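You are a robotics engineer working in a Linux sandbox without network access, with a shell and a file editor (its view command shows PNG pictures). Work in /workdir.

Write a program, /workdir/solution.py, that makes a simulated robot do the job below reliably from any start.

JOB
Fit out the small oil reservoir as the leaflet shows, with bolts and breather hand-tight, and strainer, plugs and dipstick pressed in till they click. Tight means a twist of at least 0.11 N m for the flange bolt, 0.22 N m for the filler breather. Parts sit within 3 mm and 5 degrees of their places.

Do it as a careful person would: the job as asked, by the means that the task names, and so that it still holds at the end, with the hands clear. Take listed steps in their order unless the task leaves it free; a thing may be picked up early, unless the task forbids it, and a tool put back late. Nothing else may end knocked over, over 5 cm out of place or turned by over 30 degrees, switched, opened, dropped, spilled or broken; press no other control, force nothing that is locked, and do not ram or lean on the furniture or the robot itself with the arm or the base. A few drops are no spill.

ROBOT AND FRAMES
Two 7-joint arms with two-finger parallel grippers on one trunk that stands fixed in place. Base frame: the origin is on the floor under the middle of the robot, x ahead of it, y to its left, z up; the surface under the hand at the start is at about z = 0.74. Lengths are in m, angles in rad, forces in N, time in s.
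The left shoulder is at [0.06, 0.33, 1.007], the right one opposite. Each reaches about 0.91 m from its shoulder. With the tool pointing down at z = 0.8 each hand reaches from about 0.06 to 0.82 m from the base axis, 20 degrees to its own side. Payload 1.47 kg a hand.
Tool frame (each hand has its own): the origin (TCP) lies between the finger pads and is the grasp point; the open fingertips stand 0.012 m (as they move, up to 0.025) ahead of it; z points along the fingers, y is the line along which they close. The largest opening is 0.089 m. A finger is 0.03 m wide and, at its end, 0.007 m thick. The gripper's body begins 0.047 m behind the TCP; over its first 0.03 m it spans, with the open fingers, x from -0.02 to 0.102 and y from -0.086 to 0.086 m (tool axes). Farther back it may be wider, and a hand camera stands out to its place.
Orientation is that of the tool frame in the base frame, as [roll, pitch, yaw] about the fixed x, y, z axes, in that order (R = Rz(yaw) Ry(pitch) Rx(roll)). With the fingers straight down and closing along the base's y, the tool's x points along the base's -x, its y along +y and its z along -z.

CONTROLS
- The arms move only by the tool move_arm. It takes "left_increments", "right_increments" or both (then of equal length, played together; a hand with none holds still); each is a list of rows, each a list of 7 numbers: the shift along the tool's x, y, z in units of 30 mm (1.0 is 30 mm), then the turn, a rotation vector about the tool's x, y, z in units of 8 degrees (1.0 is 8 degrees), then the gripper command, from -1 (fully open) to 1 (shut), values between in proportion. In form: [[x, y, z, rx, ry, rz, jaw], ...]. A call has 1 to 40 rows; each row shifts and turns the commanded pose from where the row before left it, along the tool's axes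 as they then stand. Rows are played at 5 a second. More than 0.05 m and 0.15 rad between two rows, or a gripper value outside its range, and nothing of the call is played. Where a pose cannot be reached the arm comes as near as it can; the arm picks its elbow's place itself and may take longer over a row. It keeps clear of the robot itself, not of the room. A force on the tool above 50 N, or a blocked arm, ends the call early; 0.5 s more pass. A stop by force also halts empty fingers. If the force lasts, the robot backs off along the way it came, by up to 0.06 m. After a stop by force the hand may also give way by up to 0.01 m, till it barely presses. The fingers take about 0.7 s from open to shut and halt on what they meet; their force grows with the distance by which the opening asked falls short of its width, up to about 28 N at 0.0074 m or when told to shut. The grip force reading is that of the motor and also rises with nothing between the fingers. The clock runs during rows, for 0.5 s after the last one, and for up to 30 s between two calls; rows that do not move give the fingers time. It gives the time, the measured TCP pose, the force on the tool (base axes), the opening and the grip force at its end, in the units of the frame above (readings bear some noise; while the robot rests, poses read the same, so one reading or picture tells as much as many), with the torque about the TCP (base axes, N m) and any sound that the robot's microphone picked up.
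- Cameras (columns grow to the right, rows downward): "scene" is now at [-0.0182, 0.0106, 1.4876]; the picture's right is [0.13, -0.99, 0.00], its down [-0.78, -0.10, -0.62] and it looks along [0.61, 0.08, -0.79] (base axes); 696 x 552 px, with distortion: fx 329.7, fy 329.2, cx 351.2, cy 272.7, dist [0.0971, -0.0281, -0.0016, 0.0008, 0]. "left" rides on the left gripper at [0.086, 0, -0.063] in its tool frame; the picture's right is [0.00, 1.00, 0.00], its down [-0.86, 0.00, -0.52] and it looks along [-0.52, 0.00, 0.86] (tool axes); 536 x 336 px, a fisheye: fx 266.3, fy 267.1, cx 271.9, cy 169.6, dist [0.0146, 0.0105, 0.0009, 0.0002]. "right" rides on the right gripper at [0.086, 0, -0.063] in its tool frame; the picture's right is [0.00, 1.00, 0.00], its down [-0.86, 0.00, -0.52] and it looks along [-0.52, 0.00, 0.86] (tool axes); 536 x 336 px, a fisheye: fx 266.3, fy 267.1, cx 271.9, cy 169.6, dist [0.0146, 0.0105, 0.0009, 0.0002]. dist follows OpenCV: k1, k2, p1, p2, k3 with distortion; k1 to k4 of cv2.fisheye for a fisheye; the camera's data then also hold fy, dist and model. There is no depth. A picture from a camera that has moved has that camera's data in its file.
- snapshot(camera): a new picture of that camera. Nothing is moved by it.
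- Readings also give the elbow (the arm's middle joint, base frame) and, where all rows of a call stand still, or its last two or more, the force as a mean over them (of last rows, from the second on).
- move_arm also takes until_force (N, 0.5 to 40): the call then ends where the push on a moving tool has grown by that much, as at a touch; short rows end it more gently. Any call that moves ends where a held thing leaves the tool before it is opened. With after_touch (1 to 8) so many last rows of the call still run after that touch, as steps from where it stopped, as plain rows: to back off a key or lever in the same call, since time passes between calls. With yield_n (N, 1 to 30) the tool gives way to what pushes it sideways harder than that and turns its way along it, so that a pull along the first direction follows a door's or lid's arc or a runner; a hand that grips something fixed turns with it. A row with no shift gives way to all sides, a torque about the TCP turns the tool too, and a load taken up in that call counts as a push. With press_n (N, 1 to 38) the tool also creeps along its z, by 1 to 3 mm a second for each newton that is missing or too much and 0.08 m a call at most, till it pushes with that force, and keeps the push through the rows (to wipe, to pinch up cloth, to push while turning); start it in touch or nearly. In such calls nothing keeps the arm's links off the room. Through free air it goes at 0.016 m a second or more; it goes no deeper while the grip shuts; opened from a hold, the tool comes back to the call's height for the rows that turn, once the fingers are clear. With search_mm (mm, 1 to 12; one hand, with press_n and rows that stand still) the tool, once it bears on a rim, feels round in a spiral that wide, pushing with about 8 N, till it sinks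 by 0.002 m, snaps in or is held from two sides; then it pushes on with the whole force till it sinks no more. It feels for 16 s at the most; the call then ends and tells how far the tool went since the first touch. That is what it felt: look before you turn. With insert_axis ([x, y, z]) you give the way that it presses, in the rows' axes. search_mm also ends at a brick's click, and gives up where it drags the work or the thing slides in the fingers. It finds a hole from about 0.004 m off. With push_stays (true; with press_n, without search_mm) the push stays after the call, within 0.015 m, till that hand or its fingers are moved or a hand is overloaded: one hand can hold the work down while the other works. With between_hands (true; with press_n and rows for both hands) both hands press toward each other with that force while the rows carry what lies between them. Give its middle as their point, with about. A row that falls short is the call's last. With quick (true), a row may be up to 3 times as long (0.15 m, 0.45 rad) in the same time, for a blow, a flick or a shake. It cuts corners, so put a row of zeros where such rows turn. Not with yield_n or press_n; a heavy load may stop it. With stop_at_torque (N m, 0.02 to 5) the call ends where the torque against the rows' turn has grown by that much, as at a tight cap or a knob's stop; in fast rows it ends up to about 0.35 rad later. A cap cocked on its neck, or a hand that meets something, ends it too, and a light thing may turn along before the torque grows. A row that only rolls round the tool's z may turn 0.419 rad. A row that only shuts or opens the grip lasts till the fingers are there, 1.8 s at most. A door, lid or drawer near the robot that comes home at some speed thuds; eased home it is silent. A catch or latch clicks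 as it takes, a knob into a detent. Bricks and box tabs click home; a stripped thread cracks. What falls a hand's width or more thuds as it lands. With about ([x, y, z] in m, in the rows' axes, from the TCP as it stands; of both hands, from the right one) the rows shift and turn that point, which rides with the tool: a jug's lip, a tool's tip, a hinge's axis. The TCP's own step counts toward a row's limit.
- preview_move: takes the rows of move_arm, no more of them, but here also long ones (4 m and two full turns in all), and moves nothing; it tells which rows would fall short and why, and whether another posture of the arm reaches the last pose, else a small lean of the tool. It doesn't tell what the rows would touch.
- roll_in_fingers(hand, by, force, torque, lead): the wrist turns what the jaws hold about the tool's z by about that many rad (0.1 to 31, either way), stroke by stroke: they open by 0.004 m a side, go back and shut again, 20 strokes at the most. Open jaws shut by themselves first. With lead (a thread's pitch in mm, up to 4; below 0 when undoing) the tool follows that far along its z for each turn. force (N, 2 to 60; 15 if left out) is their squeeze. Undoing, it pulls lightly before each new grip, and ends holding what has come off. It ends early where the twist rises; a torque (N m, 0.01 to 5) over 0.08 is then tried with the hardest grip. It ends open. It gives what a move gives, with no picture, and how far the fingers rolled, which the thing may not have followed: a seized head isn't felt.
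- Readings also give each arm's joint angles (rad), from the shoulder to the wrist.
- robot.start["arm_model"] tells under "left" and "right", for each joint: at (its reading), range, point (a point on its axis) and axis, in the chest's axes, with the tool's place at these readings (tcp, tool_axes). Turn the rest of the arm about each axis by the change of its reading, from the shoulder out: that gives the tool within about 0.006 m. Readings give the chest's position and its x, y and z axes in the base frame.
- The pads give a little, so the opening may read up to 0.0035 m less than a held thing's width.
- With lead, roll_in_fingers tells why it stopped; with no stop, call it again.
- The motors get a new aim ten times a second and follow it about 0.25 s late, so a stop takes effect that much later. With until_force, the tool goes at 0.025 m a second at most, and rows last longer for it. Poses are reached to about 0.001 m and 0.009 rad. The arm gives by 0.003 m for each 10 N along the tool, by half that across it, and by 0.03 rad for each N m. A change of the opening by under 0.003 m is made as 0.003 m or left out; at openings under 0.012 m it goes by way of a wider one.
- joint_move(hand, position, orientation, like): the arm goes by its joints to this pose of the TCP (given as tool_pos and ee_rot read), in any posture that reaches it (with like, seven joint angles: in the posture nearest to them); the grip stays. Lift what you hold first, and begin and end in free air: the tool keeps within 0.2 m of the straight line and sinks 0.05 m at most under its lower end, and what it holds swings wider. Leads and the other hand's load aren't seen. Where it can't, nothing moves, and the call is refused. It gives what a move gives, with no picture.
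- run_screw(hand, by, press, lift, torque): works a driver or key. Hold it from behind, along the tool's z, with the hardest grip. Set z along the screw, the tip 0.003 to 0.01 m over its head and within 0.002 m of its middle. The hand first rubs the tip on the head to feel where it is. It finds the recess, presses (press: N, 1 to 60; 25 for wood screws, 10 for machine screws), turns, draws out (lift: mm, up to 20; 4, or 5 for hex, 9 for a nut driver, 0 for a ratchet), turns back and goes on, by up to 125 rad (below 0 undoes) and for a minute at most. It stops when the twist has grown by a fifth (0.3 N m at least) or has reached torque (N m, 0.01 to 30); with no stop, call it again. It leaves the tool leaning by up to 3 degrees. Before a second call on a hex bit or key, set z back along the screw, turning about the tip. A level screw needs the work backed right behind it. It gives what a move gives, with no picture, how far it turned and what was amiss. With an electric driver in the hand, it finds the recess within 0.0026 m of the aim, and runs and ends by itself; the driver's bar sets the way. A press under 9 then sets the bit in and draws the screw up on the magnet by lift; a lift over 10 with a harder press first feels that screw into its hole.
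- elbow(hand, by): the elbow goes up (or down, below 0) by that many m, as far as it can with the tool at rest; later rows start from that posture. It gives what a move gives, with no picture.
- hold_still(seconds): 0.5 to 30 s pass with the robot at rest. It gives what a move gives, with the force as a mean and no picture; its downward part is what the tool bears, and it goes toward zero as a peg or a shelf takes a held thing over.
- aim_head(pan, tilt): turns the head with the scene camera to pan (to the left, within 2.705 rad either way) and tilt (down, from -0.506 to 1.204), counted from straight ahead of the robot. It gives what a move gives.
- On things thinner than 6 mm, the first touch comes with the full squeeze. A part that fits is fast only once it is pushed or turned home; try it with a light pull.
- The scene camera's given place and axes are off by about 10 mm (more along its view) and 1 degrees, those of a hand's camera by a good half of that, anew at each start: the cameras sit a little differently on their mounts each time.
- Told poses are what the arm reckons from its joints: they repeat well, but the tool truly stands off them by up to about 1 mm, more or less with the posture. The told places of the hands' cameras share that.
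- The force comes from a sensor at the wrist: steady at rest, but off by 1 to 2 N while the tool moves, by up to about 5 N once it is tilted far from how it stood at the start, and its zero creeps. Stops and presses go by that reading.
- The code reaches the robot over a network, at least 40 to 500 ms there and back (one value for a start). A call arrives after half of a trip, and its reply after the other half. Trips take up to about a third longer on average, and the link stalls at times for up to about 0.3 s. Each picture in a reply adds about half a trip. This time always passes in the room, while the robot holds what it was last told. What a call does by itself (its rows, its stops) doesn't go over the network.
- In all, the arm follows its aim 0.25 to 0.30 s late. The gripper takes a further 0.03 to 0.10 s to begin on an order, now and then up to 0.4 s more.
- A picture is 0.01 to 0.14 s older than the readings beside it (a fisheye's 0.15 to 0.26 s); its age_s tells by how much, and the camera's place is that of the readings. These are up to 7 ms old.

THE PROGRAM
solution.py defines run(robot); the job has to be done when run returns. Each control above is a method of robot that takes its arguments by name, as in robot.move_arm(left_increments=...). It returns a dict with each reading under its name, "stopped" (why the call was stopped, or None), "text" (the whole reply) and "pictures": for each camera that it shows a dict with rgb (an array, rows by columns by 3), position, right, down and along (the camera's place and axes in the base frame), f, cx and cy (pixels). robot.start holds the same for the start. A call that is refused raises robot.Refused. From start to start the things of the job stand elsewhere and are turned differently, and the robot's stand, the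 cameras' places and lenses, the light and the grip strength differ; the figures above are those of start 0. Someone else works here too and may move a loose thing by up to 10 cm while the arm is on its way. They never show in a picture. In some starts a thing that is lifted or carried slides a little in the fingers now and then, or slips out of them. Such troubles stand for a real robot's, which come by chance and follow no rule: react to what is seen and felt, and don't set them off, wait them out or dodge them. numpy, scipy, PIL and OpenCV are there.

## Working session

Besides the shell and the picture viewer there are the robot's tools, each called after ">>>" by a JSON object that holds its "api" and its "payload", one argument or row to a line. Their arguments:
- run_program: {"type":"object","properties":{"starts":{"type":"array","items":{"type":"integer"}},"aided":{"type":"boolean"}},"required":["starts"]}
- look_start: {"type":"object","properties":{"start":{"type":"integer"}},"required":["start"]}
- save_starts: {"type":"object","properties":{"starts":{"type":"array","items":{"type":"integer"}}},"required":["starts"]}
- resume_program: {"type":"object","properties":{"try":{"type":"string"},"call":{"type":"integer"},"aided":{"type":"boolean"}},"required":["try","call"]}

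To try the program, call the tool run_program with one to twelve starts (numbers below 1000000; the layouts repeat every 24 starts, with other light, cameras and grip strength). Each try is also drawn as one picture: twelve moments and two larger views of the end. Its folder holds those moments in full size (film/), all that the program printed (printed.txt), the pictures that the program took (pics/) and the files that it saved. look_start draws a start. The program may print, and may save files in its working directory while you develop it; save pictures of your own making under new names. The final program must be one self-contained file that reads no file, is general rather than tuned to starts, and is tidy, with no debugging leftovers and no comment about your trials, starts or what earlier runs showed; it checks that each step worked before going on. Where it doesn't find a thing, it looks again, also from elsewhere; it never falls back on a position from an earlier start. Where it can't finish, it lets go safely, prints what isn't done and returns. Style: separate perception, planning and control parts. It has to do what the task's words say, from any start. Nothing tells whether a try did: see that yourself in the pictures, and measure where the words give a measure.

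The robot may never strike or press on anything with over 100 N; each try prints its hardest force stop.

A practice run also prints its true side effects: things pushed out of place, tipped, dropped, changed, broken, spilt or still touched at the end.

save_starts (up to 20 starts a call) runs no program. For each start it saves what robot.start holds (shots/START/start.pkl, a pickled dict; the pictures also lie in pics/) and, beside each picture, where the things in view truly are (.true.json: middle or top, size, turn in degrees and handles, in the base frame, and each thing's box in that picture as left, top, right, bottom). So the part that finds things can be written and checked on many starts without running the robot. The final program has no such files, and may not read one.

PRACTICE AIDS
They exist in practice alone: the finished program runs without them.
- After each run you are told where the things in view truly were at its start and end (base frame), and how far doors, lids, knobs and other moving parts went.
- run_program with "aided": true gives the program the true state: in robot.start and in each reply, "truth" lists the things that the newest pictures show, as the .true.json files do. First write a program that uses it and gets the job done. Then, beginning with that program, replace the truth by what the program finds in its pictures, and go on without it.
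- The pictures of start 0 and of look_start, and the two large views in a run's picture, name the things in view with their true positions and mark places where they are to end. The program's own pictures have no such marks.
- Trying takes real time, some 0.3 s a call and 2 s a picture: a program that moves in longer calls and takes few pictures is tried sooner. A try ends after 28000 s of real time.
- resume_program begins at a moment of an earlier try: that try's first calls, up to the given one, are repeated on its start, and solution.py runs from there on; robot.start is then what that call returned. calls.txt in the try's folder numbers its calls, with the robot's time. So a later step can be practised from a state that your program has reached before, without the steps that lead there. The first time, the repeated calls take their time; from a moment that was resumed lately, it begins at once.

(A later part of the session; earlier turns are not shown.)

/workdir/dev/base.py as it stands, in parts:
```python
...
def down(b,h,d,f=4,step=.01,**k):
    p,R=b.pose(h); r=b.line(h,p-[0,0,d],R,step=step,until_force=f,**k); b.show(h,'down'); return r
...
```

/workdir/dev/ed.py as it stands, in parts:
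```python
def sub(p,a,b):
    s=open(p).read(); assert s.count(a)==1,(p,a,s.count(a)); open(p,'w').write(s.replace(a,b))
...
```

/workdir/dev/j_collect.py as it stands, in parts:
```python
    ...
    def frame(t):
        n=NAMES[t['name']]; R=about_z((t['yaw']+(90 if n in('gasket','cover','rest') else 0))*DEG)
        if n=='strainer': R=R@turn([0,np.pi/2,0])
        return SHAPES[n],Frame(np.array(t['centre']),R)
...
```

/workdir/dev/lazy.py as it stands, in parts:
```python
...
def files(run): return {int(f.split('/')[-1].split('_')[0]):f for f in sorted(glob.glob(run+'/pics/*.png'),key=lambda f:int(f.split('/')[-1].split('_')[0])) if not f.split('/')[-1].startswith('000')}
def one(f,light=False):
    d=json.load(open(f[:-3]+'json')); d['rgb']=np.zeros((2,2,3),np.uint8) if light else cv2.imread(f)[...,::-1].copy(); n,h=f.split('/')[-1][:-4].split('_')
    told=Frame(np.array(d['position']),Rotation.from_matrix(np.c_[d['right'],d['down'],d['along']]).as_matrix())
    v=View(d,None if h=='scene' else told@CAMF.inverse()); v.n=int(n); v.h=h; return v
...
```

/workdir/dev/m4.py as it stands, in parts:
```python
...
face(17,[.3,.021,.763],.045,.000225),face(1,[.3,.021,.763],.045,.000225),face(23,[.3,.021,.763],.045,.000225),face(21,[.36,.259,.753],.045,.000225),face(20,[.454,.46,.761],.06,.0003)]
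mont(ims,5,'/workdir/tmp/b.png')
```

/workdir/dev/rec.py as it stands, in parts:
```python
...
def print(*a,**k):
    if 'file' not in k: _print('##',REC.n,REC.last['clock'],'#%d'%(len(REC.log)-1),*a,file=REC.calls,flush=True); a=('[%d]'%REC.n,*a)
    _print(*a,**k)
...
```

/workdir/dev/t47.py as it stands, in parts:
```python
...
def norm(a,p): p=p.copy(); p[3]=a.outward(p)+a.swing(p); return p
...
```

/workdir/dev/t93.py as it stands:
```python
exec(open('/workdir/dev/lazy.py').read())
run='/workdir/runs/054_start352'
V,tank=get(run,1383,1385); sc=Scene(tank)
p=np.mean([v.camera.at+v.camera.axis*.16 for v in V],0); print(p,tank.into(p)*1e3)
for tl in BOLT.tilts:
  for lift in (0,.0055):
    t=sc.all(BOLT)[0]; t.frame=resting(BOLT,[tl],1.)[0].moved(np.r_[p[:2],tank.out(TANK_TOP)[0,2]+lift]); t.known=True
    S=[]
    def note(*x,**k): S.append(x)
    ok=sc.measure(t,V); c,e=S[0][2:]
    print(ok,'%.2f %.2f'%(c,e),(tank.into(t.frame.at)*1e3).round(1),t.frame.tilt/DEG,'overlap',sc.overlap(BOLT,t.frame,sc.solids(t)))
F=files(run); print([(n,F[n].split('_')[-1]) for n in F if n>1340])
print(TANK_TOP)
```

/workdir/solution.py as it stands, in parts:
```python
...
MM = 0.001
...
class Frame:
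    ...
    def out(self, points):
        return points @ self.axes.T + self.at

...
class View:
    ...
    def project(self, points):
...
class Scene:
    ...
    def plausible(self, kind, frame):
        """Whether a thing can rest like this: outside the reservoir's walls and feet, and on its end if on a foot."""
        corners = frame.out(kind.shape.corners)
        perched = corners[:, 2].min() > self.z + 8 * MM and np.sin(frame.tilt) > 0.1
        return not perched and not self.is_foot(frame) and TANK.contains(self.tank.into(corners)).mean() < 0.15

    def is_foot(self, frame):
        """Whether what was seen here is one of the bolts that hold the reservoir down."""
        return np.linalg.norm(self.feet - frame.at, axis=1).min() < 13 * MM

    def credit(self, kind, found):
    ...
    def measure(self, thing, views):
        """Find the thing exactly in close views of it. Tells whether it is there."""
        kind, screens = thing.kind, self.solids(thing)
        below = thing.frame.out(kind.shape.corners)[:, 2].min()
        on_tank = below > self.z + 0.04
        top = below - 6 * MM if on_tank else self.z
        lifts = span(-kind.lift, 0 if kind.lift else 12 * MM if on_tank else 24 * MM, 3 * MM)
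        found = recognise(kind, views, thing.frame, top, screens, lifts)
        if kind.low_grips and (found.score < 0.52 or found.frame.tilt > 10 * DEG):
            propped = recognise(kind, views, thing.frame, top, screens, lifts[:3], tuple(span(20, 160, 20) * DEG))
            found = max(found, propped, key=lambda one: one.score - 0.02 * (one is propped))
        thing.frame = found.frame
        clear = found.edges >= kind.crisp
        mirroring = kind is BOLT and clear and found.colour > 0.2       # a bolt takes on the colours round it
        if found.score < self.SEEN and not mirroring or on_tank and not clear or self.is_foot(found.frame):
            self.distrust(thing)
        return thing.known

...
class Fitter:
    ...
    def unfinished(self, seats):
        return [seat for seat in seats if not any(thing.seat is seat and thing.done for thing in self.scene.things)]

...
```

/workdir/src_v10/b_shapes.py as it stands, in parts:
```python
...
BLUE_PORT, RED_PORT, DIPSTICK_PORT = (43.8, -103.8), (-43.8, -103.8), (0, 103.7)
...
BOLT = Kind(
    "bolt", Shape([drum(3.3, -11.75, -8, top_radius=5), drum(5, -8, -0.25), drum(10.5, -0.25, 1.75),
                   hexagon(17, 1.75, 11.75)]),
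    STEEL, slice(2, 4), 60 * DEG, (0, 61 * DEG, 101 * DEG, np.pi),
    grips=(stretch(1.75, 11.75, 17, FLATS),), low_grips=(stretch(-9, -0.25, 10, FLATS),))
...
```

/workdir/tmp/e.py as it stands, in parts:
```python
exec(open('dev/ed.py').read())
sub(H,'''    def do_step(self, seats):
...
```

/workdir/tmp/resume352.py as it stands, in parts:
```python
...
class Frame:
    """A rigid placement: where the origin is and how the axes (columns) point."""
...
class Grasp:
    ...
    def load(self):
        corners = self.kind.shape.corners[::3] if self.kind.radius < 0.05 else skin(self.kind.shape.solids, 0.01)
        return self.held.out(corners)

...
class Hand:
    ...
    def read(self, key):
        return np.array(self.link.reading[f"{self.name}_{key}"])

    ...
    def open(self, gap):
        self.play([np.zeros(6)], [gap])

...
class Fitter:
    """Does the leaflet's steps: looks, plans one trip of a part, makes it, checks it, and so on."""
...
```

```bash
cd /workdir && python3 - <<'EOF'
import pickle,numpy as np
C=pickle.load(open('tmp/cal_054_start352.pkl','rb'))
C={h:[np.asarray(x).tolist() for x in v] for h,v in C.items()}; print(C)
open('solution.py','w').write(open('tmp/resume352.py').read()+'''
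def _c(s,hand,rough):
    m,t,at,ax=map(np.array,%r[hand.name]); hand.mount,hand.bench_tint,hand.tank=m,t,Frame(at,ax); s.scene.tank=hand.tank
Fitter.calibrate=_c
'''%C)
EOF
```

```text
{'left': [[-0.0015146981146484484, -0.002736935886392731, -0.005655894118432879, -0.0017230506934665306, -0.010127080326052506, -0.007670352274354416], [0.38566248081198484, -0.1779473373948477], [0.6197080196725441, 0.03969080301988205, 0.8757888396922108], [[0.9999988662789621, 0.0015058023742988741, 0.0], [-0.0015058023742988741, 0.9999988662789621, 0.0], [0.0, 0.0, 1.0]]], 'right': [[0.00397430311024215, 0.0010499828771900097, -0.001734880556413981, 0.01557076578257657, 0.007287953144817324, -0.003724995148440041], [0.41284521540578734, -0.15372602393062174], [0.6197435819676794, 0.03968459284696052, 0.8755959295962394], [[0.9999997324553126, 0.0007314979858272036, 0.0], [-0.0007314979858272036, 0.9999997324553126, 0.0], [0.0, 0.0, 1.0]]]}
```

>>> {"api": "resume_program", "payload": {
  "try": "054_start352",
  "call": 398
}}

```text
start 352: the program crashed; ended at 1353 s after 209 calls; force stops 0; side effects: none; picture: runs/059_start352/film.png
truly, at the start (base frame, m): cork gasket middle [0.579, 0.27, 0.755], turned -81.0 degrees; cover plate middle [0.599, 0.507, 0.753], turned 160.0 degrees; filler screen middle [0.741, -0.269, 0.758], turned 116.0 degrees; suction strainer middle [0.487, 0.105, 0.761], turned 174.0 degrees; flange bolt middle [0.471, 0.036, 0.752], turned 64.0 degrees; flange bolt middle [0.746, -0.112, 0.752], turned 128.0 degrees; flange bolt middle [0.426, -0.081, 0.752], turned 82.0 degrees; flange bolt middle [0.681, -0.361, 0.752], turned 134.0 degrees; filler breather middle [0.852, -0.269, 0.763], turned -162.0 degrees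; red port plug middle [0.485, -0.112, 0.752], turned -126.0 degrees; blue port plug middle [0.483, -0.398, 0.752], turned 112.0 degrees; dipstick middle [0.682, -0.173, 0.808], turned -101.0 degrees; gasket rest middle [0.579, 0.27, 0.747], turned -81.0 degrees; bolt holder middle [0.5, -0.255, 0.751], turned -90.0 degrees
truly, at the end (base frame, m): cork gasket middle [0.62, 0.039, 0.877], turned -90.0 degrees; cover plate middle [0.62, 0.039, 0.892], turned 90.0 degrees; filler screen middle [0.741, -0.269, 0.758], turned 116.0 degrees; flange bolt middle [0.569, 0.087, 0.882], turned 52.0 degrees; flange bolt middle [0.746, -0.112, 0.752], turned 128.0 degrees; flange bolt middle [0.509, -0.047, 0.751], turned -153.0 degrees; flange bolt middle [0.569, -0.007, 0.882], turned 171.0 degrees; filler breather middle [0.852, -0.269, 0.763], turned -162.0 degrees; red port plug middle [0.485, -0.112, 0.752], turned -126.0 degrees; blue port plug middle [0.483, -0.398, 0.752], turned 112.0 degrees; dipstick middle [0.682, -0.173, 0.808], turned -101.0 degrees; dipstick stand middle [0.682, -0.173, 0.79], turned -101.0 degrees; bolt holder middle [0.5, -0.255, 0.751], turned -90.0 degrees
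seated [-0.0508 -0.0468  0.006 ]
seated [-0.0508  0.0468  0.006 ]
Traceback (most recent call last):
  File "solution.py", line 2574, in run
    _run(robot)
    ~~~~^^^^^^^
  File "solution.py", line 2543, in run
    fitter.do_step(seats)
    ~~~~~~~~~~~~~~^^^^^^^
  File "solution.py", line 2525, in do_step
    self.advance(self.unfinished(seats))
    ~~~~~~~~~~~~^^^^^^^^^^^^^^^^^^^^^^^^
  File "solution.py", line 2412, in advance
    raise Trouble(f"no {seats[0].kind.name} is in sight")
                        ~~~~~^^^
IndexError: list index out of range
```

```bash
cd /workdir && cat >> solution.py <<'EOF'
_do=Fitter.do_step
Fitter.do_step=lambda s,seats: s.unfinished(seats) and _do(s,seats)
EOF
cp solution.py tmp/resume352b.py
```

```text
(no output)
```

>>> {"api": "resume_program", "payload": {
  "try": "054_start352",
  "call": 398
}}

```text
start 352: the program ran to its end; ended at 2906 s after 852 calls; force stops 0; side effects: none; picture: runs/060_start352/film.png
truly, at the start (base frame, m): cork gasket middle [0.579, 0.27, 0.755], turned -81.0 degrees; cover plate middle [0.599, 0.507, 0.753], turned 160.0 degrees; filler screen middle [0.741, -0.269, 0.758], turned 116.0 degrees; suction strainer middle [0.487, 0.105, 0.761], turned 174.0 degrees; flange bolt middle [0.471, 0.036, 0.752], turned 64.0 degrees; flange bolt middle [0.746, -0.112, 0.752], turned 128.0 degrees; flange bolt middle [0.426, -0.081, 0.752], turned 82.0 degrees; flange bolt middle [0.681, -0.361, 0.752], turned 134.0 degrees; filler breather middle [0.852, -0.269, 0.763], turned -162.0 degrees; red port plug middle [0.485, -0.112, 0.752], turned -126.0 degrees; blue port plug middle [0.483, -0.398, 0.752], turned 112.0 degrees; dipstick middle [0.682, -0.173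, 0.808], turned -101.0 degrees; gasket rest middle [0.579, 0.27, 0.747], turned -81.0 degrees; bolt holder middle [0.5, -0.255, 0.751], turned -90.0 degrees
truly, at the end (base frame, m): cork gasket middle [0.62, 0.039, 0.877], turned -90.0 degrees; cover plate middle [0.62, 0.039, 0.892], turned 90.0 degrees; flange bolt middle [0.569, 0.087, 0.882], turned 52.0 degrees; flange bolt middle [0.671, -0.007, 0.882], turned 142.0 degrees; flange bolt middle [0.671, 0.087, 0.882], turned 92.0 degrees; flange bolt middle [0.569, -0.007, 0.882], turned 171.0 degrees; filler breather middle [0.62, 0.039, 0.916], turned -80.0 degrees; red port plug middle [0.576, -0.064, 0.886], turned -126.0 degrees; blue port plug middle [0.664, -0.064, 0.886], turned 139.0 degrees; dipstick middle [0.62, 0.144, 0.854], turned -72.0 degrees
seated [-0.0508 -0.0468  0.006 ]
seated [-0.0508  0.0468  0.006 ]
measure bolt [ 0.746 -0.112  0.752] 0 0.74 0.45 True
measure bolt [0.702 0.19  0.75 ] 0 0.69 0.35 False
Trying again: the bolt is not where it was.
measure bolt [0.62  0.144 0.884] 0 0.61 0.48 True
Trying again: the fingers did not shut on the bolt as they should.
measure bolt [0.541 0.187 0.751] 22 0.71 0.39 False
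Trying again: the bolt is not where it was.
measure bolt [ 0.509 -0.047  0.75 ] 102 0.33 0.42 True
measure bolt [ 0.629 -0.331  0.75 ] 101 0.7 0.29 True
measure screen [ 0.741 -0.269  0.758] 0 0.95 0.59 True
measure breather [ 0.852 -0.269  0.761] 0 0.94 0.48 True
measure red plug [ 0.485 -0.112  0.752] 0 0.91 0.62 True
measure blue plug [ 0.483 -0.399  0.751] 0 0.98 0.68 True
measure dipstick [ 0.682 -0.173  0.807] 0 0.97 0.65 True
All parts are fitted.
```

```bash
cd /workdir && grep -n "is_foot" src/*.py; grep -n "PORT" src/b_shapes.py | head; python3 - <<'EOF'
exec(open('dev/ed.py').read())
sub(D,'''    def is_foot(self, frame):
        """Whether what was seen here is one of the bolts that hold the reservoir down."""
        return np.linalg.norm(self.feet - frame.at, axis=1).min() < 13 * MM
''','''    def is_fixture(self, kind, frame):
        """Whether what was seen here belongs to the reservoir: a bolt that holds it down, or a port taken for a bolt."""
        ports = self.tank.out(np.array([(*at, 6) for at in (BLUE_PORT, RED_PORT, DIPSTICK_PORT)]) * MM)
        fixtures = np.vstack([self.feet, ports]) if kind is BOLT else self.feet
        return np.linalg.norm(fixtures - frame.at, axis=1).min() < 13 * MM
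''')
sub(D,"not self.is_foot(frame) and","not self.is_fixture(kind, frame) and")
sub(D,"or self.is_foot(found.frame):","or self.is_fixture(kind, found.frame):")
EOF
dev/build.sh final; python3 dev/lint.py; diff tmp/final_v10.py solution.py; cp solution.py tmp/final_v12.py; cp -r src src_v12; head -5 dev/t58.py; OMP_NUM_THREADS=1 timeout 500 python3 dev/t93.py | head -4; grep -c is_foot solution.py; df -h . | tail -1
```

```text
src/d_finding.py:323:        return not perched and not self.is_foot(frame) and TANK.contains(self.tank.into(corners)).mean() < 0.15
src/d_finding.py:325:    def is_foot(self, frame):
src/d_finding.py:360:        if found.score < self.SEEN and not mirroring or on_tank and not clear or self.is_foot(found.frame):
9:BLUE_PORT, RED_PORT, DIPSTICK_PORT = (43.8, -103.8), (-43.8, -103.8), (0, 103.7)
16:PORTS = [drum(14.2, -5, 7.3, *BLUE_PORT), drum(11.8, -5, 7.3, *RED_PORT), drum(10.5, -5, 10.4, *DIPSTICK_PORT)]
21:    [FLANGE, *PORTS, *FEET, *(drum(3, 0, 13.4, *at) for at in DOWELS), block(-88, 88, -135, 135, -136, -5),
24:    marks=[FLANGE.top, ring(42, 0), *(ring(5.1, 0, *at) for at in BOLT_HOLES), *(port.top for port in PORTS),
25:           ring(9.7, 7.3, *BLUE_PORT), ring(7.2, 7.3, *RED_PORT), ring(7.9, 10.4, *DIPSTICK_PORT),
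26:           ring(20.3, -4.9, *BLUE_PORT), ring(17.9, -4.9, *RED_PORT)], step=3 * MM)
180:    [seat(BLUE_PLUG, *BLUE_PORT, 10, 9, 9.5, 20, clicks=True), seat(RED_PLUG, *RED_PORT, 10, 9, 9.5, 20, clicks=True)],
181:    [seat(DIPSTICK, *DIPSTICK_PORT, -22, 1, 89, 45, clicks=True)]]
2552 solution.py
undefined set()
unused ['run'] {'_'} []
1064c1064
<         return not perched and not self.is_foot(frame) and TANK.contains(self.tank.into(corners)).mean() < 0.15
---
>         return not perched and not self.is_fixture(kind, frame) and TANK.contains(self.tank.into(corners)).mean() < 0.15
1066,1068c1066,1070
<     def is_foot(self, frame):
<         """Whether what was seen here is one of the bolts that hold the reservoir down."""
<         return np.linalg.norm(self.feet - frame.at, axis=1).min() < 13 * MM
---
>     def is_fixture(self, kind, frame):
>         """Whether what was seen here belongs to the reservoir: a bolt that holds it down, or a port taken for a bolt."""
>         ports = self.tank.out(np.array([(*at, 6) for at in (BLUE_PORT, RED_PORT, DIPSTICK_PORT)]) * MM)
>         fixtures = np.vstack([self.feet, ports]) if kind is BOLT else self.feet
>         return np.linalg.norm(fixtures - frame.at, axis=1).min() < 13 * MM
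1098c1100,1102
<         if found.score < self.SEEN or self.is_foot(found.frame) or on_tank and found.edges < kind.crisp:
---
>         clear = found.edges >= kind.crisp
>         mirroring = kind is BOLT and clear and found.colour > 0.2       # a bolt takes on the colours round it
>         if found.score < self.SEEN and not mirroring or on_tank and not clear or self.is_fixture(kind, found.frame):
# false bolts on the feet
exec(open('dev/t53.py').read())
exec(open('dev/t47.py').read().split("st=pickle")[0].split("cv2.setNumThreads(1)")[1])
def true_scene(lay,tank):
    sc=Scene(tank)
[ 0.6669 -0.0638  0.8805] [  47.2514 -103.4662    4.868 ]
False 0.83 0.43 [  44.4 -102.4    8. ] 59.03927837792842 overlap 0.46440677966101696
False 0.75 0.56 [  44.1 -102.7    6. ] 0.0 overlap 0.4745762711864407
False 0.83 0.43 [  44.4 -102.4    8. ] 59.03927837792842 overlap 0.46440677966101696
0
/dev/vda        252G  6.8G   75G   9% /
```

>>> {"api": "run_program", "payload": {
  "starts": [360,361,362,363,364,365,366,367,368,369,370,371]
}}

```text
start 360: the program ran to its end; ended at 1860 s after 765 calls; force stops 0; side effects: none; picture: runs/061_start360/film.png
truly, at the start (base frame, m): cork gasket middle [0.675, 0.404, 0.755], turned -58.0 degrees; cover plate middle [0.47, 0.355, 0.753], turned 141.0 degrees; filler screen middle [0.448, -0.094, 0.758], turned -160.0 degrees; suction strainer middle [0.484, 0.527, 0.761], turned -1.0 degrees; flange bolt middle [0.413, -0.245, 0.752], turned -174.0 degrees; flange bolt middle [0.691, -0.233, 0.752], turned 130.0 degrees; flange bolt middle [0.452, 0.065, 0.752], turned 52.0 degrees; filler breather middle [0.757, -0.223, 0.763], turned -28.0 degrees; red port plug middle [0.407, -0.179, 0.752],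 turned 13.0 degrees; blue port plug middle [0.471, -0.366, 0.752], turned 43.0 degrees; dipstick middle [0.634, -0.132, 0.808], turned -61.0 degrees; bolt holder middle [0.514, -0.257, 0.751], turned -87.0 degrees; dipstick stand middle [0.634, -0.132, 0.79], turned -61.0 degrees; gasket rest middle [0.675, 0.404, 0.747], turned -58.0 degrees
truly, at the end (base frame, m): cork gasket middle [0.62, 0.09, 0.877], turned -90.0 degrees; cover plate middle [0.62, 0.09, 0.892], turned 90.0 degrees; flange bolt middle [0.569, 0.043, 0.882], turned -143.0 degrees; flange bolt middle [0.671, 0.043, 0.882], turned 156.0 degrees; flange bolt middle [0.671, 0.137, 0.882], turned -79.0 degrees; flange bolt middle [0.569, 0.137, 0.882], turned 173.0 degrees; filler breather middle [0.62, 0.09, 0.916], turned -73.0 degrees; red port plug middle [0.576, -0.014, 0.886], turned 48.0 degrees; blue port plug middle [0.664, -0.014, 0.886], turned 33.0 degrees; dipstick middle [0.62, 0.194, 0.854], turned -30.0 degrees
Trying again: the bolt has slipped out of the fingers.
Trying again: the screen has slipped out of the fingers.
All parts are fitted.

start 361: the program ran to its end; ended at 1694 s after 717 calls; force stops 0; side effects: none; picture: runs/061_start361/film.png
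truly, at the start (base frame, m): cork gasket middle [0.611, 0.245, 0.755], turned -112.0 degrees; cover plate middle [0.433, 0.232, 0.753], turned -97.0 degrees; filler screen middle [0.548, -0.493, 0.758], turned 139.0 degrees; suction strainer middle [0.433, 0.37, 0.761], turned 159.0 degrees; flange bolt middle [0.409, 0.116, 0.752], turned 59.0 degrees; flange bolt middle [0.622, -0.308, 0.755], turned -112.0 degrees; flange bolt middle [0.432, -0.169, 0.752], turned -130.0 degrees; filler breather middle [0.426, -0.522, 0.763], turned 159.0 degrees; red port plug middle [0.435, -0.117, 0.752], turned -99.0 degrees; blue port plug middle [0.621, -0.213, 0.752], turned -96.0 degrees; dipstick middle [0.661, -0.305, 0.808], turned -101.0 degrees; gasket rest middle [0.611, 0.245, 0.747], turned -112.0 degrees; bolt holder middle [0.528, -0.354, 0.751], turned -106.0 degrees; dipstick stand middle [0.661, -0.305, 0.79], turned -101.0 degrees
truly, at the end (base frame, m): cork gasket middle [0.57, -0.06, 0.877], turned 90.0 degrees; cover plate middle [0.57, -0.06, 0.892], turned -90.0 degrees; flange bolt middle [0.519, -0.013, 0.882], turned 52.0 degrees; flange bolt middle [0.621, -0.107, 0.882], turned 105.0 degrees; flange bolt middle [0.621, -0.013, 0.882], turned -81.0 degrees; flange bolt middle [0.519, -0.107, 0.882], turned -132.0 degrees; filler breather middle [0.57, -0.06, 0.916], turned -157.0 degrees; red port plug middle [0.526, -0.164, 0.886], turned -100.0 degrees; blue port plug middle [0.614, -0.164, 0.886], turned -82.0 degrees; dipstick middle [0.57, 0.044, 0.854], turned -70.0 degrees
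All parts are fitted.

start 362: the program ran to its end; ended at 1402 s after 660 calls; force stops 0; side effects: none; picture: runs/061_start362/film.png
truly, at the start (base frame, m): cork gasket middle [0.528, 0.241, 0.755], turned -91.0 degrees; cover plate middle [0.36, 0.259, 0.753], turned -179.0 degrees; filler screen middle [0.639, -0.129, 0.758], turned -71.0 degrees; suction strainer middle [0.454, 0.46, 0.761], turned 131.0 degrees; flange bolt middle [0.457, -0.404, 0.752], turned -48.0 degrees; flange bolt middle [0.257, -0.332, 0.752], turned -23.0 degrees; flange bolt middle [0.341, -0.445, 0.752], turned -93.0 degrees; flange bolt middle [0.33, -0.035, 0.752], turned 80.0 degrees; filler breather middle [0.3, 0.02, 0.763], turned -172.0 degrees; blue port plug middle [0.464, -0.487, 0.752], turned -169.0 degrees; dipstick middle [0.476, -0.173, 0.808], turned -91.0 degrees; dipstick stand middle [0.476, -0.173, 0.79], turned -91.0 degrees; gasket rest middle [0.528, 0.241, 0.747], turned -91.0 degrees; bolt holder middle [0.35, -0.305, 0.751], turned -90.0 degrees; leaflet middle [0.756, 0.315, 0.873], turned -82.0 degrees
truly, at the end (base frame, m): cork gasket middle [0.47, -0.01, 0.877], turned -90.0 degrees; cover plate middle [0.47, -0.01, 0.892], turned 90.0 degrees; flange bolt middle [0.521, -0.057, 0.882], turned -7.0 degrees; flange bolt middle [0.419, 0.037, 0.882], turned 35.0 degrees; flange bolt middle [0.419, -0.057, 0.882], turned -24.0 degrees; flange bolt middle [0.521, 0.037, 0.882], turned 82.0 degrees; filler breather middle [0.47, -0.01, 0.916], turned 158.0 degrees; red port plug middle [0.426, -0.114, 0.886], turned -93.0 degrees; blue port plug middle [0.514, -0.114, 0.886], turned -124.0 degrees; dipstick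 middle [0.47, 0.094, 0.854], turned -60.0 degrees; bolt holder middle [0.35, -0.305, 0.751], turned -90.0 degrees
All parts are fitted.

start 363: the program ran to its end; ended at 1476 s after 655 calls; force stops 0; side effects: none; picture: runs/061_start363/film.png
truly, at the start (base frame, m): cork gasket middle [0.732, 0.246, 0.755], turned -86.0 degrees; cover plate middle [0.709, 0.421, 0.753], turned -79.0 degrees; filler screen middle [0.742, -0.233, 0.758], turned 154.0 degrees; suction strainer middle [0.529, 0.322, 0.761], turned -76.0 degrees; flange bolt middle [0.736, -0.291, 0.752], turned -14.0 degrees; flange bolt middle [0.423, -0.188, 0.752], turned -12.0 degrees; flange bolt middle [0.579, -0.454, 0.752], turned 46.0 degrees; flange bolt middle [0.666, -0.477, 0.752], turned -139.0 degrees; filler breather middle [0.881, -0.195, 0.763], turned 91.0 degrees; red port plug middle [0.495, -0.416, 0.752], turned -165.0 degrees; blue port plug middle [0.687, -0.4, 0.752], turned 7.0 degrees; dipstick middle [0.637, -0.174, 0.808], turned -112.0 degrees; bolt holder middle [0.5, -0.305, 0.751], turned -90.0 degrees; dipstick stand middle [0.637, -0.174, 0.79], turned -112.0 degrees
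truly, at the end (base frame, m): cork gasket middle [0.62, -0.01, 0.877], turned -90.0 degrees; cover plate middle [0.62, -0.01, 0.892], turned -90.0 degrees; flange bolt middle [0.671, -0.057, 0.882], turned 7.0 degrees; flange bolt middle [0.569, 0.037, 0.882], turned 6.0 degrees; flange bolt middle [0.671, 0.037, 0.882], turned 97.0 degrees; flange bolt middle [0.569, -0.057, 0.882], turned -81.0 degrees; filler breather middle [0.62, -0.01, 0.916], turned 115.0 degrees; red port plug middle [0.576, -0.114, 0.886], turned -135.0 degrees; blue port plug middle [0.664, -0.114, 0.886], turned 38.0 degrees; dipstick middle [0.62, 0.094, 0.854], turned -143.0 degrees
All parts are fitted.

start 364: the program ran to its end; ended at 1647 s after 670 calls; force stops 0; side effects: none; picture: runs/061_start364/film.png
truly, at the start (base frame, m): cork gasket middle [0.668, 0.261, 0.755], turned -66.0 degrees; cover plate middle [0.458, 0.385, 0.753], turned 90.0 degrees; filler screen middle [0.464, -0.114, 0.758], turned -98.0 degrees; suction strainer middle [0.69, 0.423, 0.761], turned 167.0 degrees; flange bolt middle [0.441, -0.432, 0.752], turned 0.0 degrees; flange bolt middle [0.485, -0.027, 0.752], turned -112.0 degrees; flange bolt middle [0.486, -0.184, 0.752], turned -132.0 degrees; filler breather middle [0.825, -0.27, 0.763], turned -166.0 degrees; red port plug middle [0.5, -0.451, 0.752], turned 118.0 degrees; blue port plug middle [0.613, -0.169, 0.752], turned 119.0 degrees; dipstick middle [0.619, -0.275, 0.808], turned -125.0 degrees; bolt holder middle [0.5, -0.305, 0.751], turned -90.0 degrees; dipstick stand middle [0.619, -0.275, 0.79], turned -125.0 degrees
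truly, at the end (base frame, m): cork gasket middle [0.62, -0.01, 0.877], turned 90.0 degrees; cover plate middle [0.62, -0.01, 0.892], turned 90.0 degrees; filler screen middle [0.621, -0.01, 0.895], turned -83.0 degrees; flange bolt middle [0.671, -0.057, 0.882], turned -29.0 degrees; flange bolt middle [0.671, 0.037, 0.882], turned -11.0 degrees; flange bolt middle [0.569, 0.037, 0.882], turned -162.0 degrees; flange bolt middle [0.569, -0.057, 0.882], turned -114.0 degrees; filler breather middle [0.62, -0.01, 0.916], turned -155.0 degrees; red port plug middle [0.576, -0.114, 0.886], turned 162.0 degrees; blue port plug middle [0.664, -0.114, 0.886], turned 119.0 degrees; dipstick middle [0.62, 0.094, 0.854], turned -94.0 degrees
All parts are fitted.

start 365: the program ran to its end; ended at 1410 s after 673 calls; force stops 0; side effects: none; picture: runs/061_start365/film.png
truly, at the start (base frame, m): cork gasket middle [0.667, 0.169, 0.755], turned -100.0 degrees; cover plate middle [0.484, 0.203, 0.753], turned 20.0 degrees; filler screen middle [0.597, -0.512, 0.758], turned 113.0 degrees; suction strainer middle [0.671, 0.363, 0.761], turned -59.0 degrees; flange bolt middle [0.765, -0.222, 0.752], turned -63.0 degrees; flange bolt middle [0.44, -0.483, 0.752], turned -109.0 degrees; flange bolt middle [0.586, -0.225, 0.752], turned -67.0 degrees; flange bolt middle [0.434, -0.109, 0.752], turned 125.0 degrees; filler breather middle [0.615, -0.384, 0.763], turned -22.0 degrees; red port plug middle [0.515, -0.512, 0.752], turned -150.0 degrees; blue port plug middle [0.407, -0.217, 0.752], turned -170.0 degrees; dipstick middle [0.611, -0.291, 0.808], turned -103.0 degrees; bolt holder middle [0.5, -0.355, 0.751], turned -90.0 degrees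; dipstick stand middle [0.611, -0.291, 0.79], turned -103.0 degrees; gasket rest middle [0.667, 0.169, 0.747], turned -100.0 degrees
truly, at the end (base frame, m): cork gasket middle [0.62, -0.06, 0.877], turned 90.0 degrees; cover plate middle [0.62, -0.061, 0.892], turned 90.0 degrees; flange bolt middle [0.569, -0.107, 0.882], turned -38.0 degrees; flange bolt middle [0.569, -0.013, 0.882], turned -52.0 degrees; flange bolt middle [0.671, -0.013, 0.882], turned -60.0 degrees; flange bolt middle [0.671, -0.107, 0.882], turned 111.0 degrees; filler breather middle [0.62, -0.061, 0.916], turned 10.0 degrees; red port plug middle [0.576, -0.164, 0.887], turned -104.0 degrees; blue port plug middle [0.664, -0.164, 0.886], turned -170.0 degrees; dipstick middle [0.62, 0.044, 0.854], turned -71.0 degrees
Trying again: the screen is not where it was.
All parts are fitted.

start 366: the program ran to its end; ended at 1537 s after 713 calls; force stops 0; side effects: none; picture: runs/061_start366/film.png
truly, at the start (base frame, m): cork gasket middle [0.636, 0.481, 0.755], turned -72.0 degrees; cover plate middle [0.399, 0.293, 0.753], turned 12.0 degrees; filler screen middle [0.795, -0.046, 0.758], turned 130.0 degrees; suction strainer middle [0.402, 0.442, 0.761], turned -52.0 degrees; flange bolt middle [0.394, 0.095, 0.752], turned -101.0 degrees; flange bolt middle [0.512, -0.301, 0.752], turned -160.0 degrees; flange bolt middle [0.448, 0.11, 0.752], turned 84.0 degrees; flange bolt middle [0.42, 0.177, 0.752], turned -169.0 degrees; filler breather middle [0.8, 0.071, 0.763], turned -168.0 degrees; blue port plug middle [0.524, -0.042, 0.752], turned -160.0 degrees; dipstick middle [0.6, -0.004, 0.808], turned -64.0 degrees; bolt holder middle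 [0.45, -0.105, 0.751], turned -90.0 degrees; dipstick stand middle [0.6, -0.004, 0.79], turned -64.0 degrees; gasket rest middle [0.636, 0.481, 0.747], turned -72.0 degrees
truly, at the end (base frame, m): cork gasket middle [0.57, 0.19, 0.877], turned -90.0 degrees; cover plate middle [0.57, 0.19, 0.892], turned -90.0 degrees; flange bolt middle [0.621, 0.237, 0.882], turned -67.0 degrees; flange bolt middle [0.519, 0.143, 0.882], turned -121.0 degrees; flange bolt middle [0.621, 0.143, 0.882], turned 91.0 degrees; flange bolt middle [0.519, 0.237, 0.882], turned -128.0 degrees; filler breather middle [0.57, 0.19, 0.916], turned -20.0 degrees; red port plug middle [0.526, 0.086, 0.886], turned 38.0 degrees; blue port plug middle [0.614, 0.086, 0.886], turned -145.0 degrees; dipstick middle [0.57, 0.294, 0.854], turned -34.0 degrees
Trying again: the gasket has slipped out of the fingers.
Trying again: something has moved round the cover.
All parts are fitted.

start 367: the program ran to its end; ended at 1566 s after 676 calls; force stops 0; side effects: none; picture: runs/061_start367/film.png
truly, at the start (base frame, m): cork gasket middle [0.678, 0.306, 0.755], turned -73.0 degrees; cover plate middle [0.475, 0.411, 0.753], turned -90.0 degrees; filler screen middle [0.759, -0.43, 0.758], turned -108.0 degrees; suction strainer middle [0.531, 0.57, 0.761], turned 26.0 degrees; flange bolt middle [0.447, 0.105, 0.752], turned -57.0 degrees; flange bolt middle [0.475, -0.001, 0.752], turned 49.0 degrees; flange bolt middle [0.452, -0.379, 0.752], turned 39.0 degrees; flange bolt middle [0.458, -0.105, 0.752], turned 167.0 degrees; filler breather middle [0.545, -0.436, 0.763], turned -169.0 degrees; red port plug middle [0.434, -0.281, 0.752], turned -167.0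 degrees; blue port plug middle [0.385, -0.306, 0.752], turned -128.0 degrees; dipstick middle [0.607, -0.133, 0.808], turned -115.0 degrees; bolt holder middle [0.5, -0.255, 0.751], turned -90.0 degrees; dipstick stand middle [0.607, -0.133, 0.79], turned -115.0 degrees
truly, at the end (base frame, m): cork gasket middle [0.62, 0.04, 0.877], turned -90.0 degrees; cover plate middle [0.62, 0.039, 0.892], turned -90.0 degrees; flange bolt middle [0.671, 0.087, 0.882], turned -50.0 degrees; flange bolt middle [0.569, 0.087, 0.882], turned 44.0 degrees; flange bolt middle [0.569, -0.007, 0.882], turned 82.0 degrees; flange bolt middle [0.671, -0.007, 0.882], turned 155.0 degrees; filler breather middle [0.62, 0.039, 0.916], turned -126.0 degrees; red port plug middle [0.576, -0.064, 0.886], turned -152.0 degrees; blue port plug middle [0.664, -0.064, 0.886], turned -113.0 degrees; dipstick middle [0.62, 0.144, 0.854], turned -83.0 degrees
All parts are fitted.

start 368: the program ran to its end; ended at 1475 s after 692 calls; force stops 0; side effects: none; picture: runs/061_start368/film.png
truly, at the start (base frame, m): cork gasket middle [0.664, 0.238, 0.755], turned -91.0 degrees; cover plate middle [0.395, 0.083, 0.753], turned 1.0 degrees; filler screen middle [0.724, -0.175, 0.758], turned -12.0 degrees; suction strainer middle [0.441, 0.261, 0.761], turned -166.0 degrees; flange bolt middle [0.368, -0.054, 0.752], turned -26.0 degrees; flange bolt middle [0.372, -0.298, 0.752], turned 45.0 degrees; flange bolt middle [0.535, -0.321, 0.752], turned -67.0 degrees; flange bolt middle [0.378, -0.14, 0.752], turned -116.0 degrees; filler breather middle [0.7, -0.382, 0.763], turned -30.0 degrees; red port plug middle [0.451, -0.106, 0.752], turned -144.0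 degrees; blue port plug middle [0.649, -0.184, 0.752], turned 164.0 degrees; dipstick middle [0.563, -0.171, 0.808], turned -86.0 degrees; dipstick stand middle [0.563, -0.171, 0.79], turned -86.0 degrees; bolt holder middle [0.45, -0.305, 0.751], turned -90.0 degrees
truly, at the end (base frame, m): cork gasket middle [0.57, -0.01, 0.877], turned -90.0 degrees; cover plate middle [0.57, -0.01, 0.892], turned 90.0 degrees; flange bolt middle [0.621, 0.037, 0.882], turned -80.0 degrees; flange bolt middle [0.621, -0.057, 0.882], turned 60.0 degrees; flange bolt middle [0.519, -0.057, 0.882], turned -22.0 degrees; flange bolt middle [0.519, 0.037, 0.882], turned -125.0 degrees; filler breather middle [0.57, -0.01, 0.916], turned 9.0 degrees; red port plug middle [0.526, -0.114, 0.886], turned -145.0 degrees; blue port plug middle [0.614, -0.114, 0.886], turned 179.0 degrees; dipstick middle [0.57, 0.094, 0.854], turned -112.0 degrees
Trying again: the left arm did not get there: it fell short.
All parts are fitted.

start 369: the program ran to its end; ended at 1566 s after 725 calls; force stops 0; side effects: none; picture: runs/061_start369/film.png
truly, at the start (base frame, m): cork gasket middle [0.605, 0.442, 0.755], turned -104.0 degrees; cover plate middle [0.378, 0.358, 0.753], turned -47.0 degrees; filler screen middle [0.368, 0.081, 0.758], turned 124.0 degrees; suction strainer middle [0.462, 0.6, 0.761], turned -112.0 degrees; flange bolt middle [0.31, -0.149, 0.752], turned 71.0 degrees; flange bolt middle [0.318, -0.247, 0.752], turned 146.0 degrees; flange bolt middle [0.401, -0.295, 0.752], turned -123.0 degrees; filler breather middle [0.665, -0.139, 0.763], turned -160.0 degrees; red port plug middle [0.626, -0.015, 0.752], turned -53.0 degrees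; blue port plug middle [0.3, -0.026, 0.752], turned -42.0 degrees; dipstick middle [0.509, -0.078, 0.808], turned -96.0 degrees; dipstick stand middle [0.509, -0.078, 0.79], turned -96.0 degrees; bolt holder middle [0.4, -0.155, 0.751], turned -90.0 degrees
truly, at the end (base frame, m): cork gasket middle [0.52, 0.14, 0.877], turned -90.0 degrees; cover plate middle [0.52, 0.14, 0.892], turned -90.0 degrees; flange bolt middle [0.469, 0.187, 0.882], turned 141.0 degrees; flange bolt middle [0.571, 0.187, 0.882], turned 98.0 degrees; flange bolt middle [0.571, 0.093, 0.882], turned 171.0 degrees; flange bolt middle [0.469, 0.093, 0.882], turned -68.0 degrees; filler breather middle [0.52, 0.14, 0.916], turned -158.0 degrees; red port plug middle [0.476, 0.036, 0.886], turned -39.0 degrees; blue port plug middle [0.564, 0.036, 0.886], turned -12.0 degrees; dipstick middle [0.52, 0.244, 0.854], turned -66.0 degrees
Trying again: the fingers did not shut on the cover as they should.
All parts are fitted.

start 370: the program ran to its end; ended at 1523 s after 705 calls; force stops 0; side effects: none; picture: runs/061_start370/film.png
truly, at the start (base frame, m): cork gasket middle [0.635, 0.279, 0.755], turned -73.0 degrees; cover plate middle [0.449, 0.307, 0.753], turned 1.0 degrees; filler screen middle [0.774, -0.14, 0.758], turned 65.0 degrees; suction strainer middle [0.6, 0.491, 0.761], turned -119.0 degrees; flange bolt middle [0.404, -0.287, 0.752], turned -92.0 degrees; flange bolt middle [0.444, -0.014, 0.752], turned -161.0 degrees; flange bolt middle [0.582, -0.375, 0.752], turned 173.0 degrees; flange bolt middle [0.54, -0.413, 0.752], turned -112.0 degrees; filler breather middle [0.757, -0.312, 0.763], turned -99.0 degrees; red port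 plug middle [0.472, -0.121, 0.752], turned -151.0 degrees; blue port plug middle [0.39, -0.031, 0.752], turned -55.0 degrees; dipstick middle [0.62, -0.161, 0.808], turned -67.0 degrees; bolt holder middle [0.5, -0.255, 0.751], turned -90.0 degrees; dipstick stand middle [0.62, -0.161, 0.79], turned -67.0 degrees; gasket rest middle [0.635, 0.279, 0.747], turned -73.0 degrees
truly, at the end (base frame, m): cork gasket middle [0.62, 0.04, 0.877], turned -90.0 degrees; cover plate middle [0.62, 0.039, 0.892], turned -90.0 degrees; flange bolt middle [0.671, 0.087, 0.882], turned -54.0 degrees; flange bolt middle [0.569, 0.087, 0.882], turned -128.0 degrees; flange bolt middle [0.569, -0.007, 0.882], turned -142.0 degrees; flange bolt middle [0.671, -0.007, 0.882], turned -67.0 degrees; filler breather middle [0.62, 0.039, 0.916], turned -66.0 degrees; red port plug middle [0.576, -0.064, 0.886], turned -135.0 degrees; blue port plug middle [0.664, -0.064, 0.886], turned -71.0 degrees; dipstick middle [0.62, 0.144, 0.854], turned -30.0 degrees
Trying again: the breather has slipped out of the fingers.
All parts are fitted.

start 371: the program ran to its end; ended at 2896 s after 1357 calls; force stops 0; side effects: none; picture: runs/061_start371/film.png
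truly, at the start (base frame, m): cork gasket middle [0.769, 0.24, 0.755], turned -96.0 degrees; cover plate middle [0.543, 0.28, 0.753], turned 72.0 degrees; filler screen middle [0.65, -0.412, 0.758], turned 117.0 degrees; suction strainer middle [0.775, 0.409, 0.761], turned 119.0 degrees; flange bolt middle [0.458, -0.378, 0.752], turned 109.0 degrees; flange bolt middle [0.477, -0.311, 0.752], turned -50.0 degrees; flange bolt middle [0.626, -0.177, 0.752], turned -112.0 degrees; flange bolt middle [0.484, -0.176, 0.752], turned 148.0 degrees; filler breather middle [0.863, -0.2, 0.763], turned 66.0 degrees; red port plug middle [0.652, -0.354, 0.752], turned -140.0 degrees; blue port plug middle [0.76, -0.332, 0.752], turned 129.0 degrees; dipstick middle [0.69, -0.234, 0.808], turned -98.0 degrees; bolt holder middle [0.55, -0.305, 0.751], turned -90.0 degrees; dipstick stand middle [0.69, -0.234, 0.79], turned -98.0 degrees
truly, at the end (base frame, m): cork gasket middle [0.67, -0.01, 0.877], turned -90.0 degrees; cover plate middle [0.67, -0.01, 0.892], turned 90.0 degrees; flange bolt middle [0.619, -0.057, 0.882], turned 158.0 degrees; flange bolt middle [0.721, -0.057, 0.882], turned -23.0 degrees; flange bolt middle [0.721, 0.037, 0.882], turned 127.0 degrees; flange bolt middle [0.619, 0.037, 0.882], turned 173.0 degrees; filler breather middle [0.67, -0.01, 0.916], turned 85.0 degrees; red port plug middle [0.626, -0.114, 0.886], turned 100.0 degrees; blue port plug middle [0.714, -0.114, 0.886], turned 142.0 degrees; dipstick middle [0.67, 0.094, 0.854], turned -83.0 degrees
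Trying again: the bolt has slipped out of the fingers.
Trying again: the bolt is not where it was.
Trying again: the bolt is not where it was.
Trying again: the bolt is not where it was.
Trying again: the bolt has slipped out of the fingers.
Trying again: the bolt has slipped out of the fingers.
Trying again: the bolt is not where it was.
Trying again: the bolt has slipped out of the fingers.
All parts are fitted.
```

```bash
cd /workdir && cmp solution.py tmp/final_v12.py && cmp solution.py runs/061_start371/solution.py && echo same; ls runs/061_start365/film; cat > dev/t94.py <<'EOF'
# the views taken to check gasket (strainer beneath) and screen on their seats
exec(open('/workdir/dev/lazy.py').read())
T={360:(.62,.09),361:(.57,-.06),362:(.47,-.01),363:(.62,-.01),364:(.62,-.01),365:(.62,-.06),366:(.57,.19),367:(.62,.04),368:(.57,-.01),369:(.52,.14),370:(.62,.04),371:(.67,-.01)}
tiles=[]
for s,xy in T.items():
    F=files('/workdir/runs/061_start%d'%s); V=[one(f,True) for f in F.values() if 'scene' not in f]
    for z,d in((.8775,.2),(.895,.16)):
        P=np.r_[xy,z]; v=min(V[14:],key=lambda v:np.linalg.norm(v.camera.at+v.camera.axis*d-P))
        im=cv2.imread(F[v.n]); u=v.project(P); c=cv2.resize(cv2.getRectSubPix(im,(150,150),tuple(map(float,u))),(260,260))
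        cv2.putText(c,'%d:%d'%(s,v.n),(4,18),0,.6,(0,255,255),2); tiles.append(c)
cv2.imwrite('/workdir/tmp/b.png',np.vstack([np.hstack(tiles[i:i+6]) for i in range(0,24,6)]))
EOF
OMP_NUM_THREADS=1 timeout 500 python3 dev/t94.py
```

```text
same
00_0s.png
01_36s.png
02_91s.png
03_127s.png
04_217s.png
05_310s.png
06_484s.png
07_665s.png
08_828s.png
09_976s.png
10_1209s.png
11_1410s.png
```

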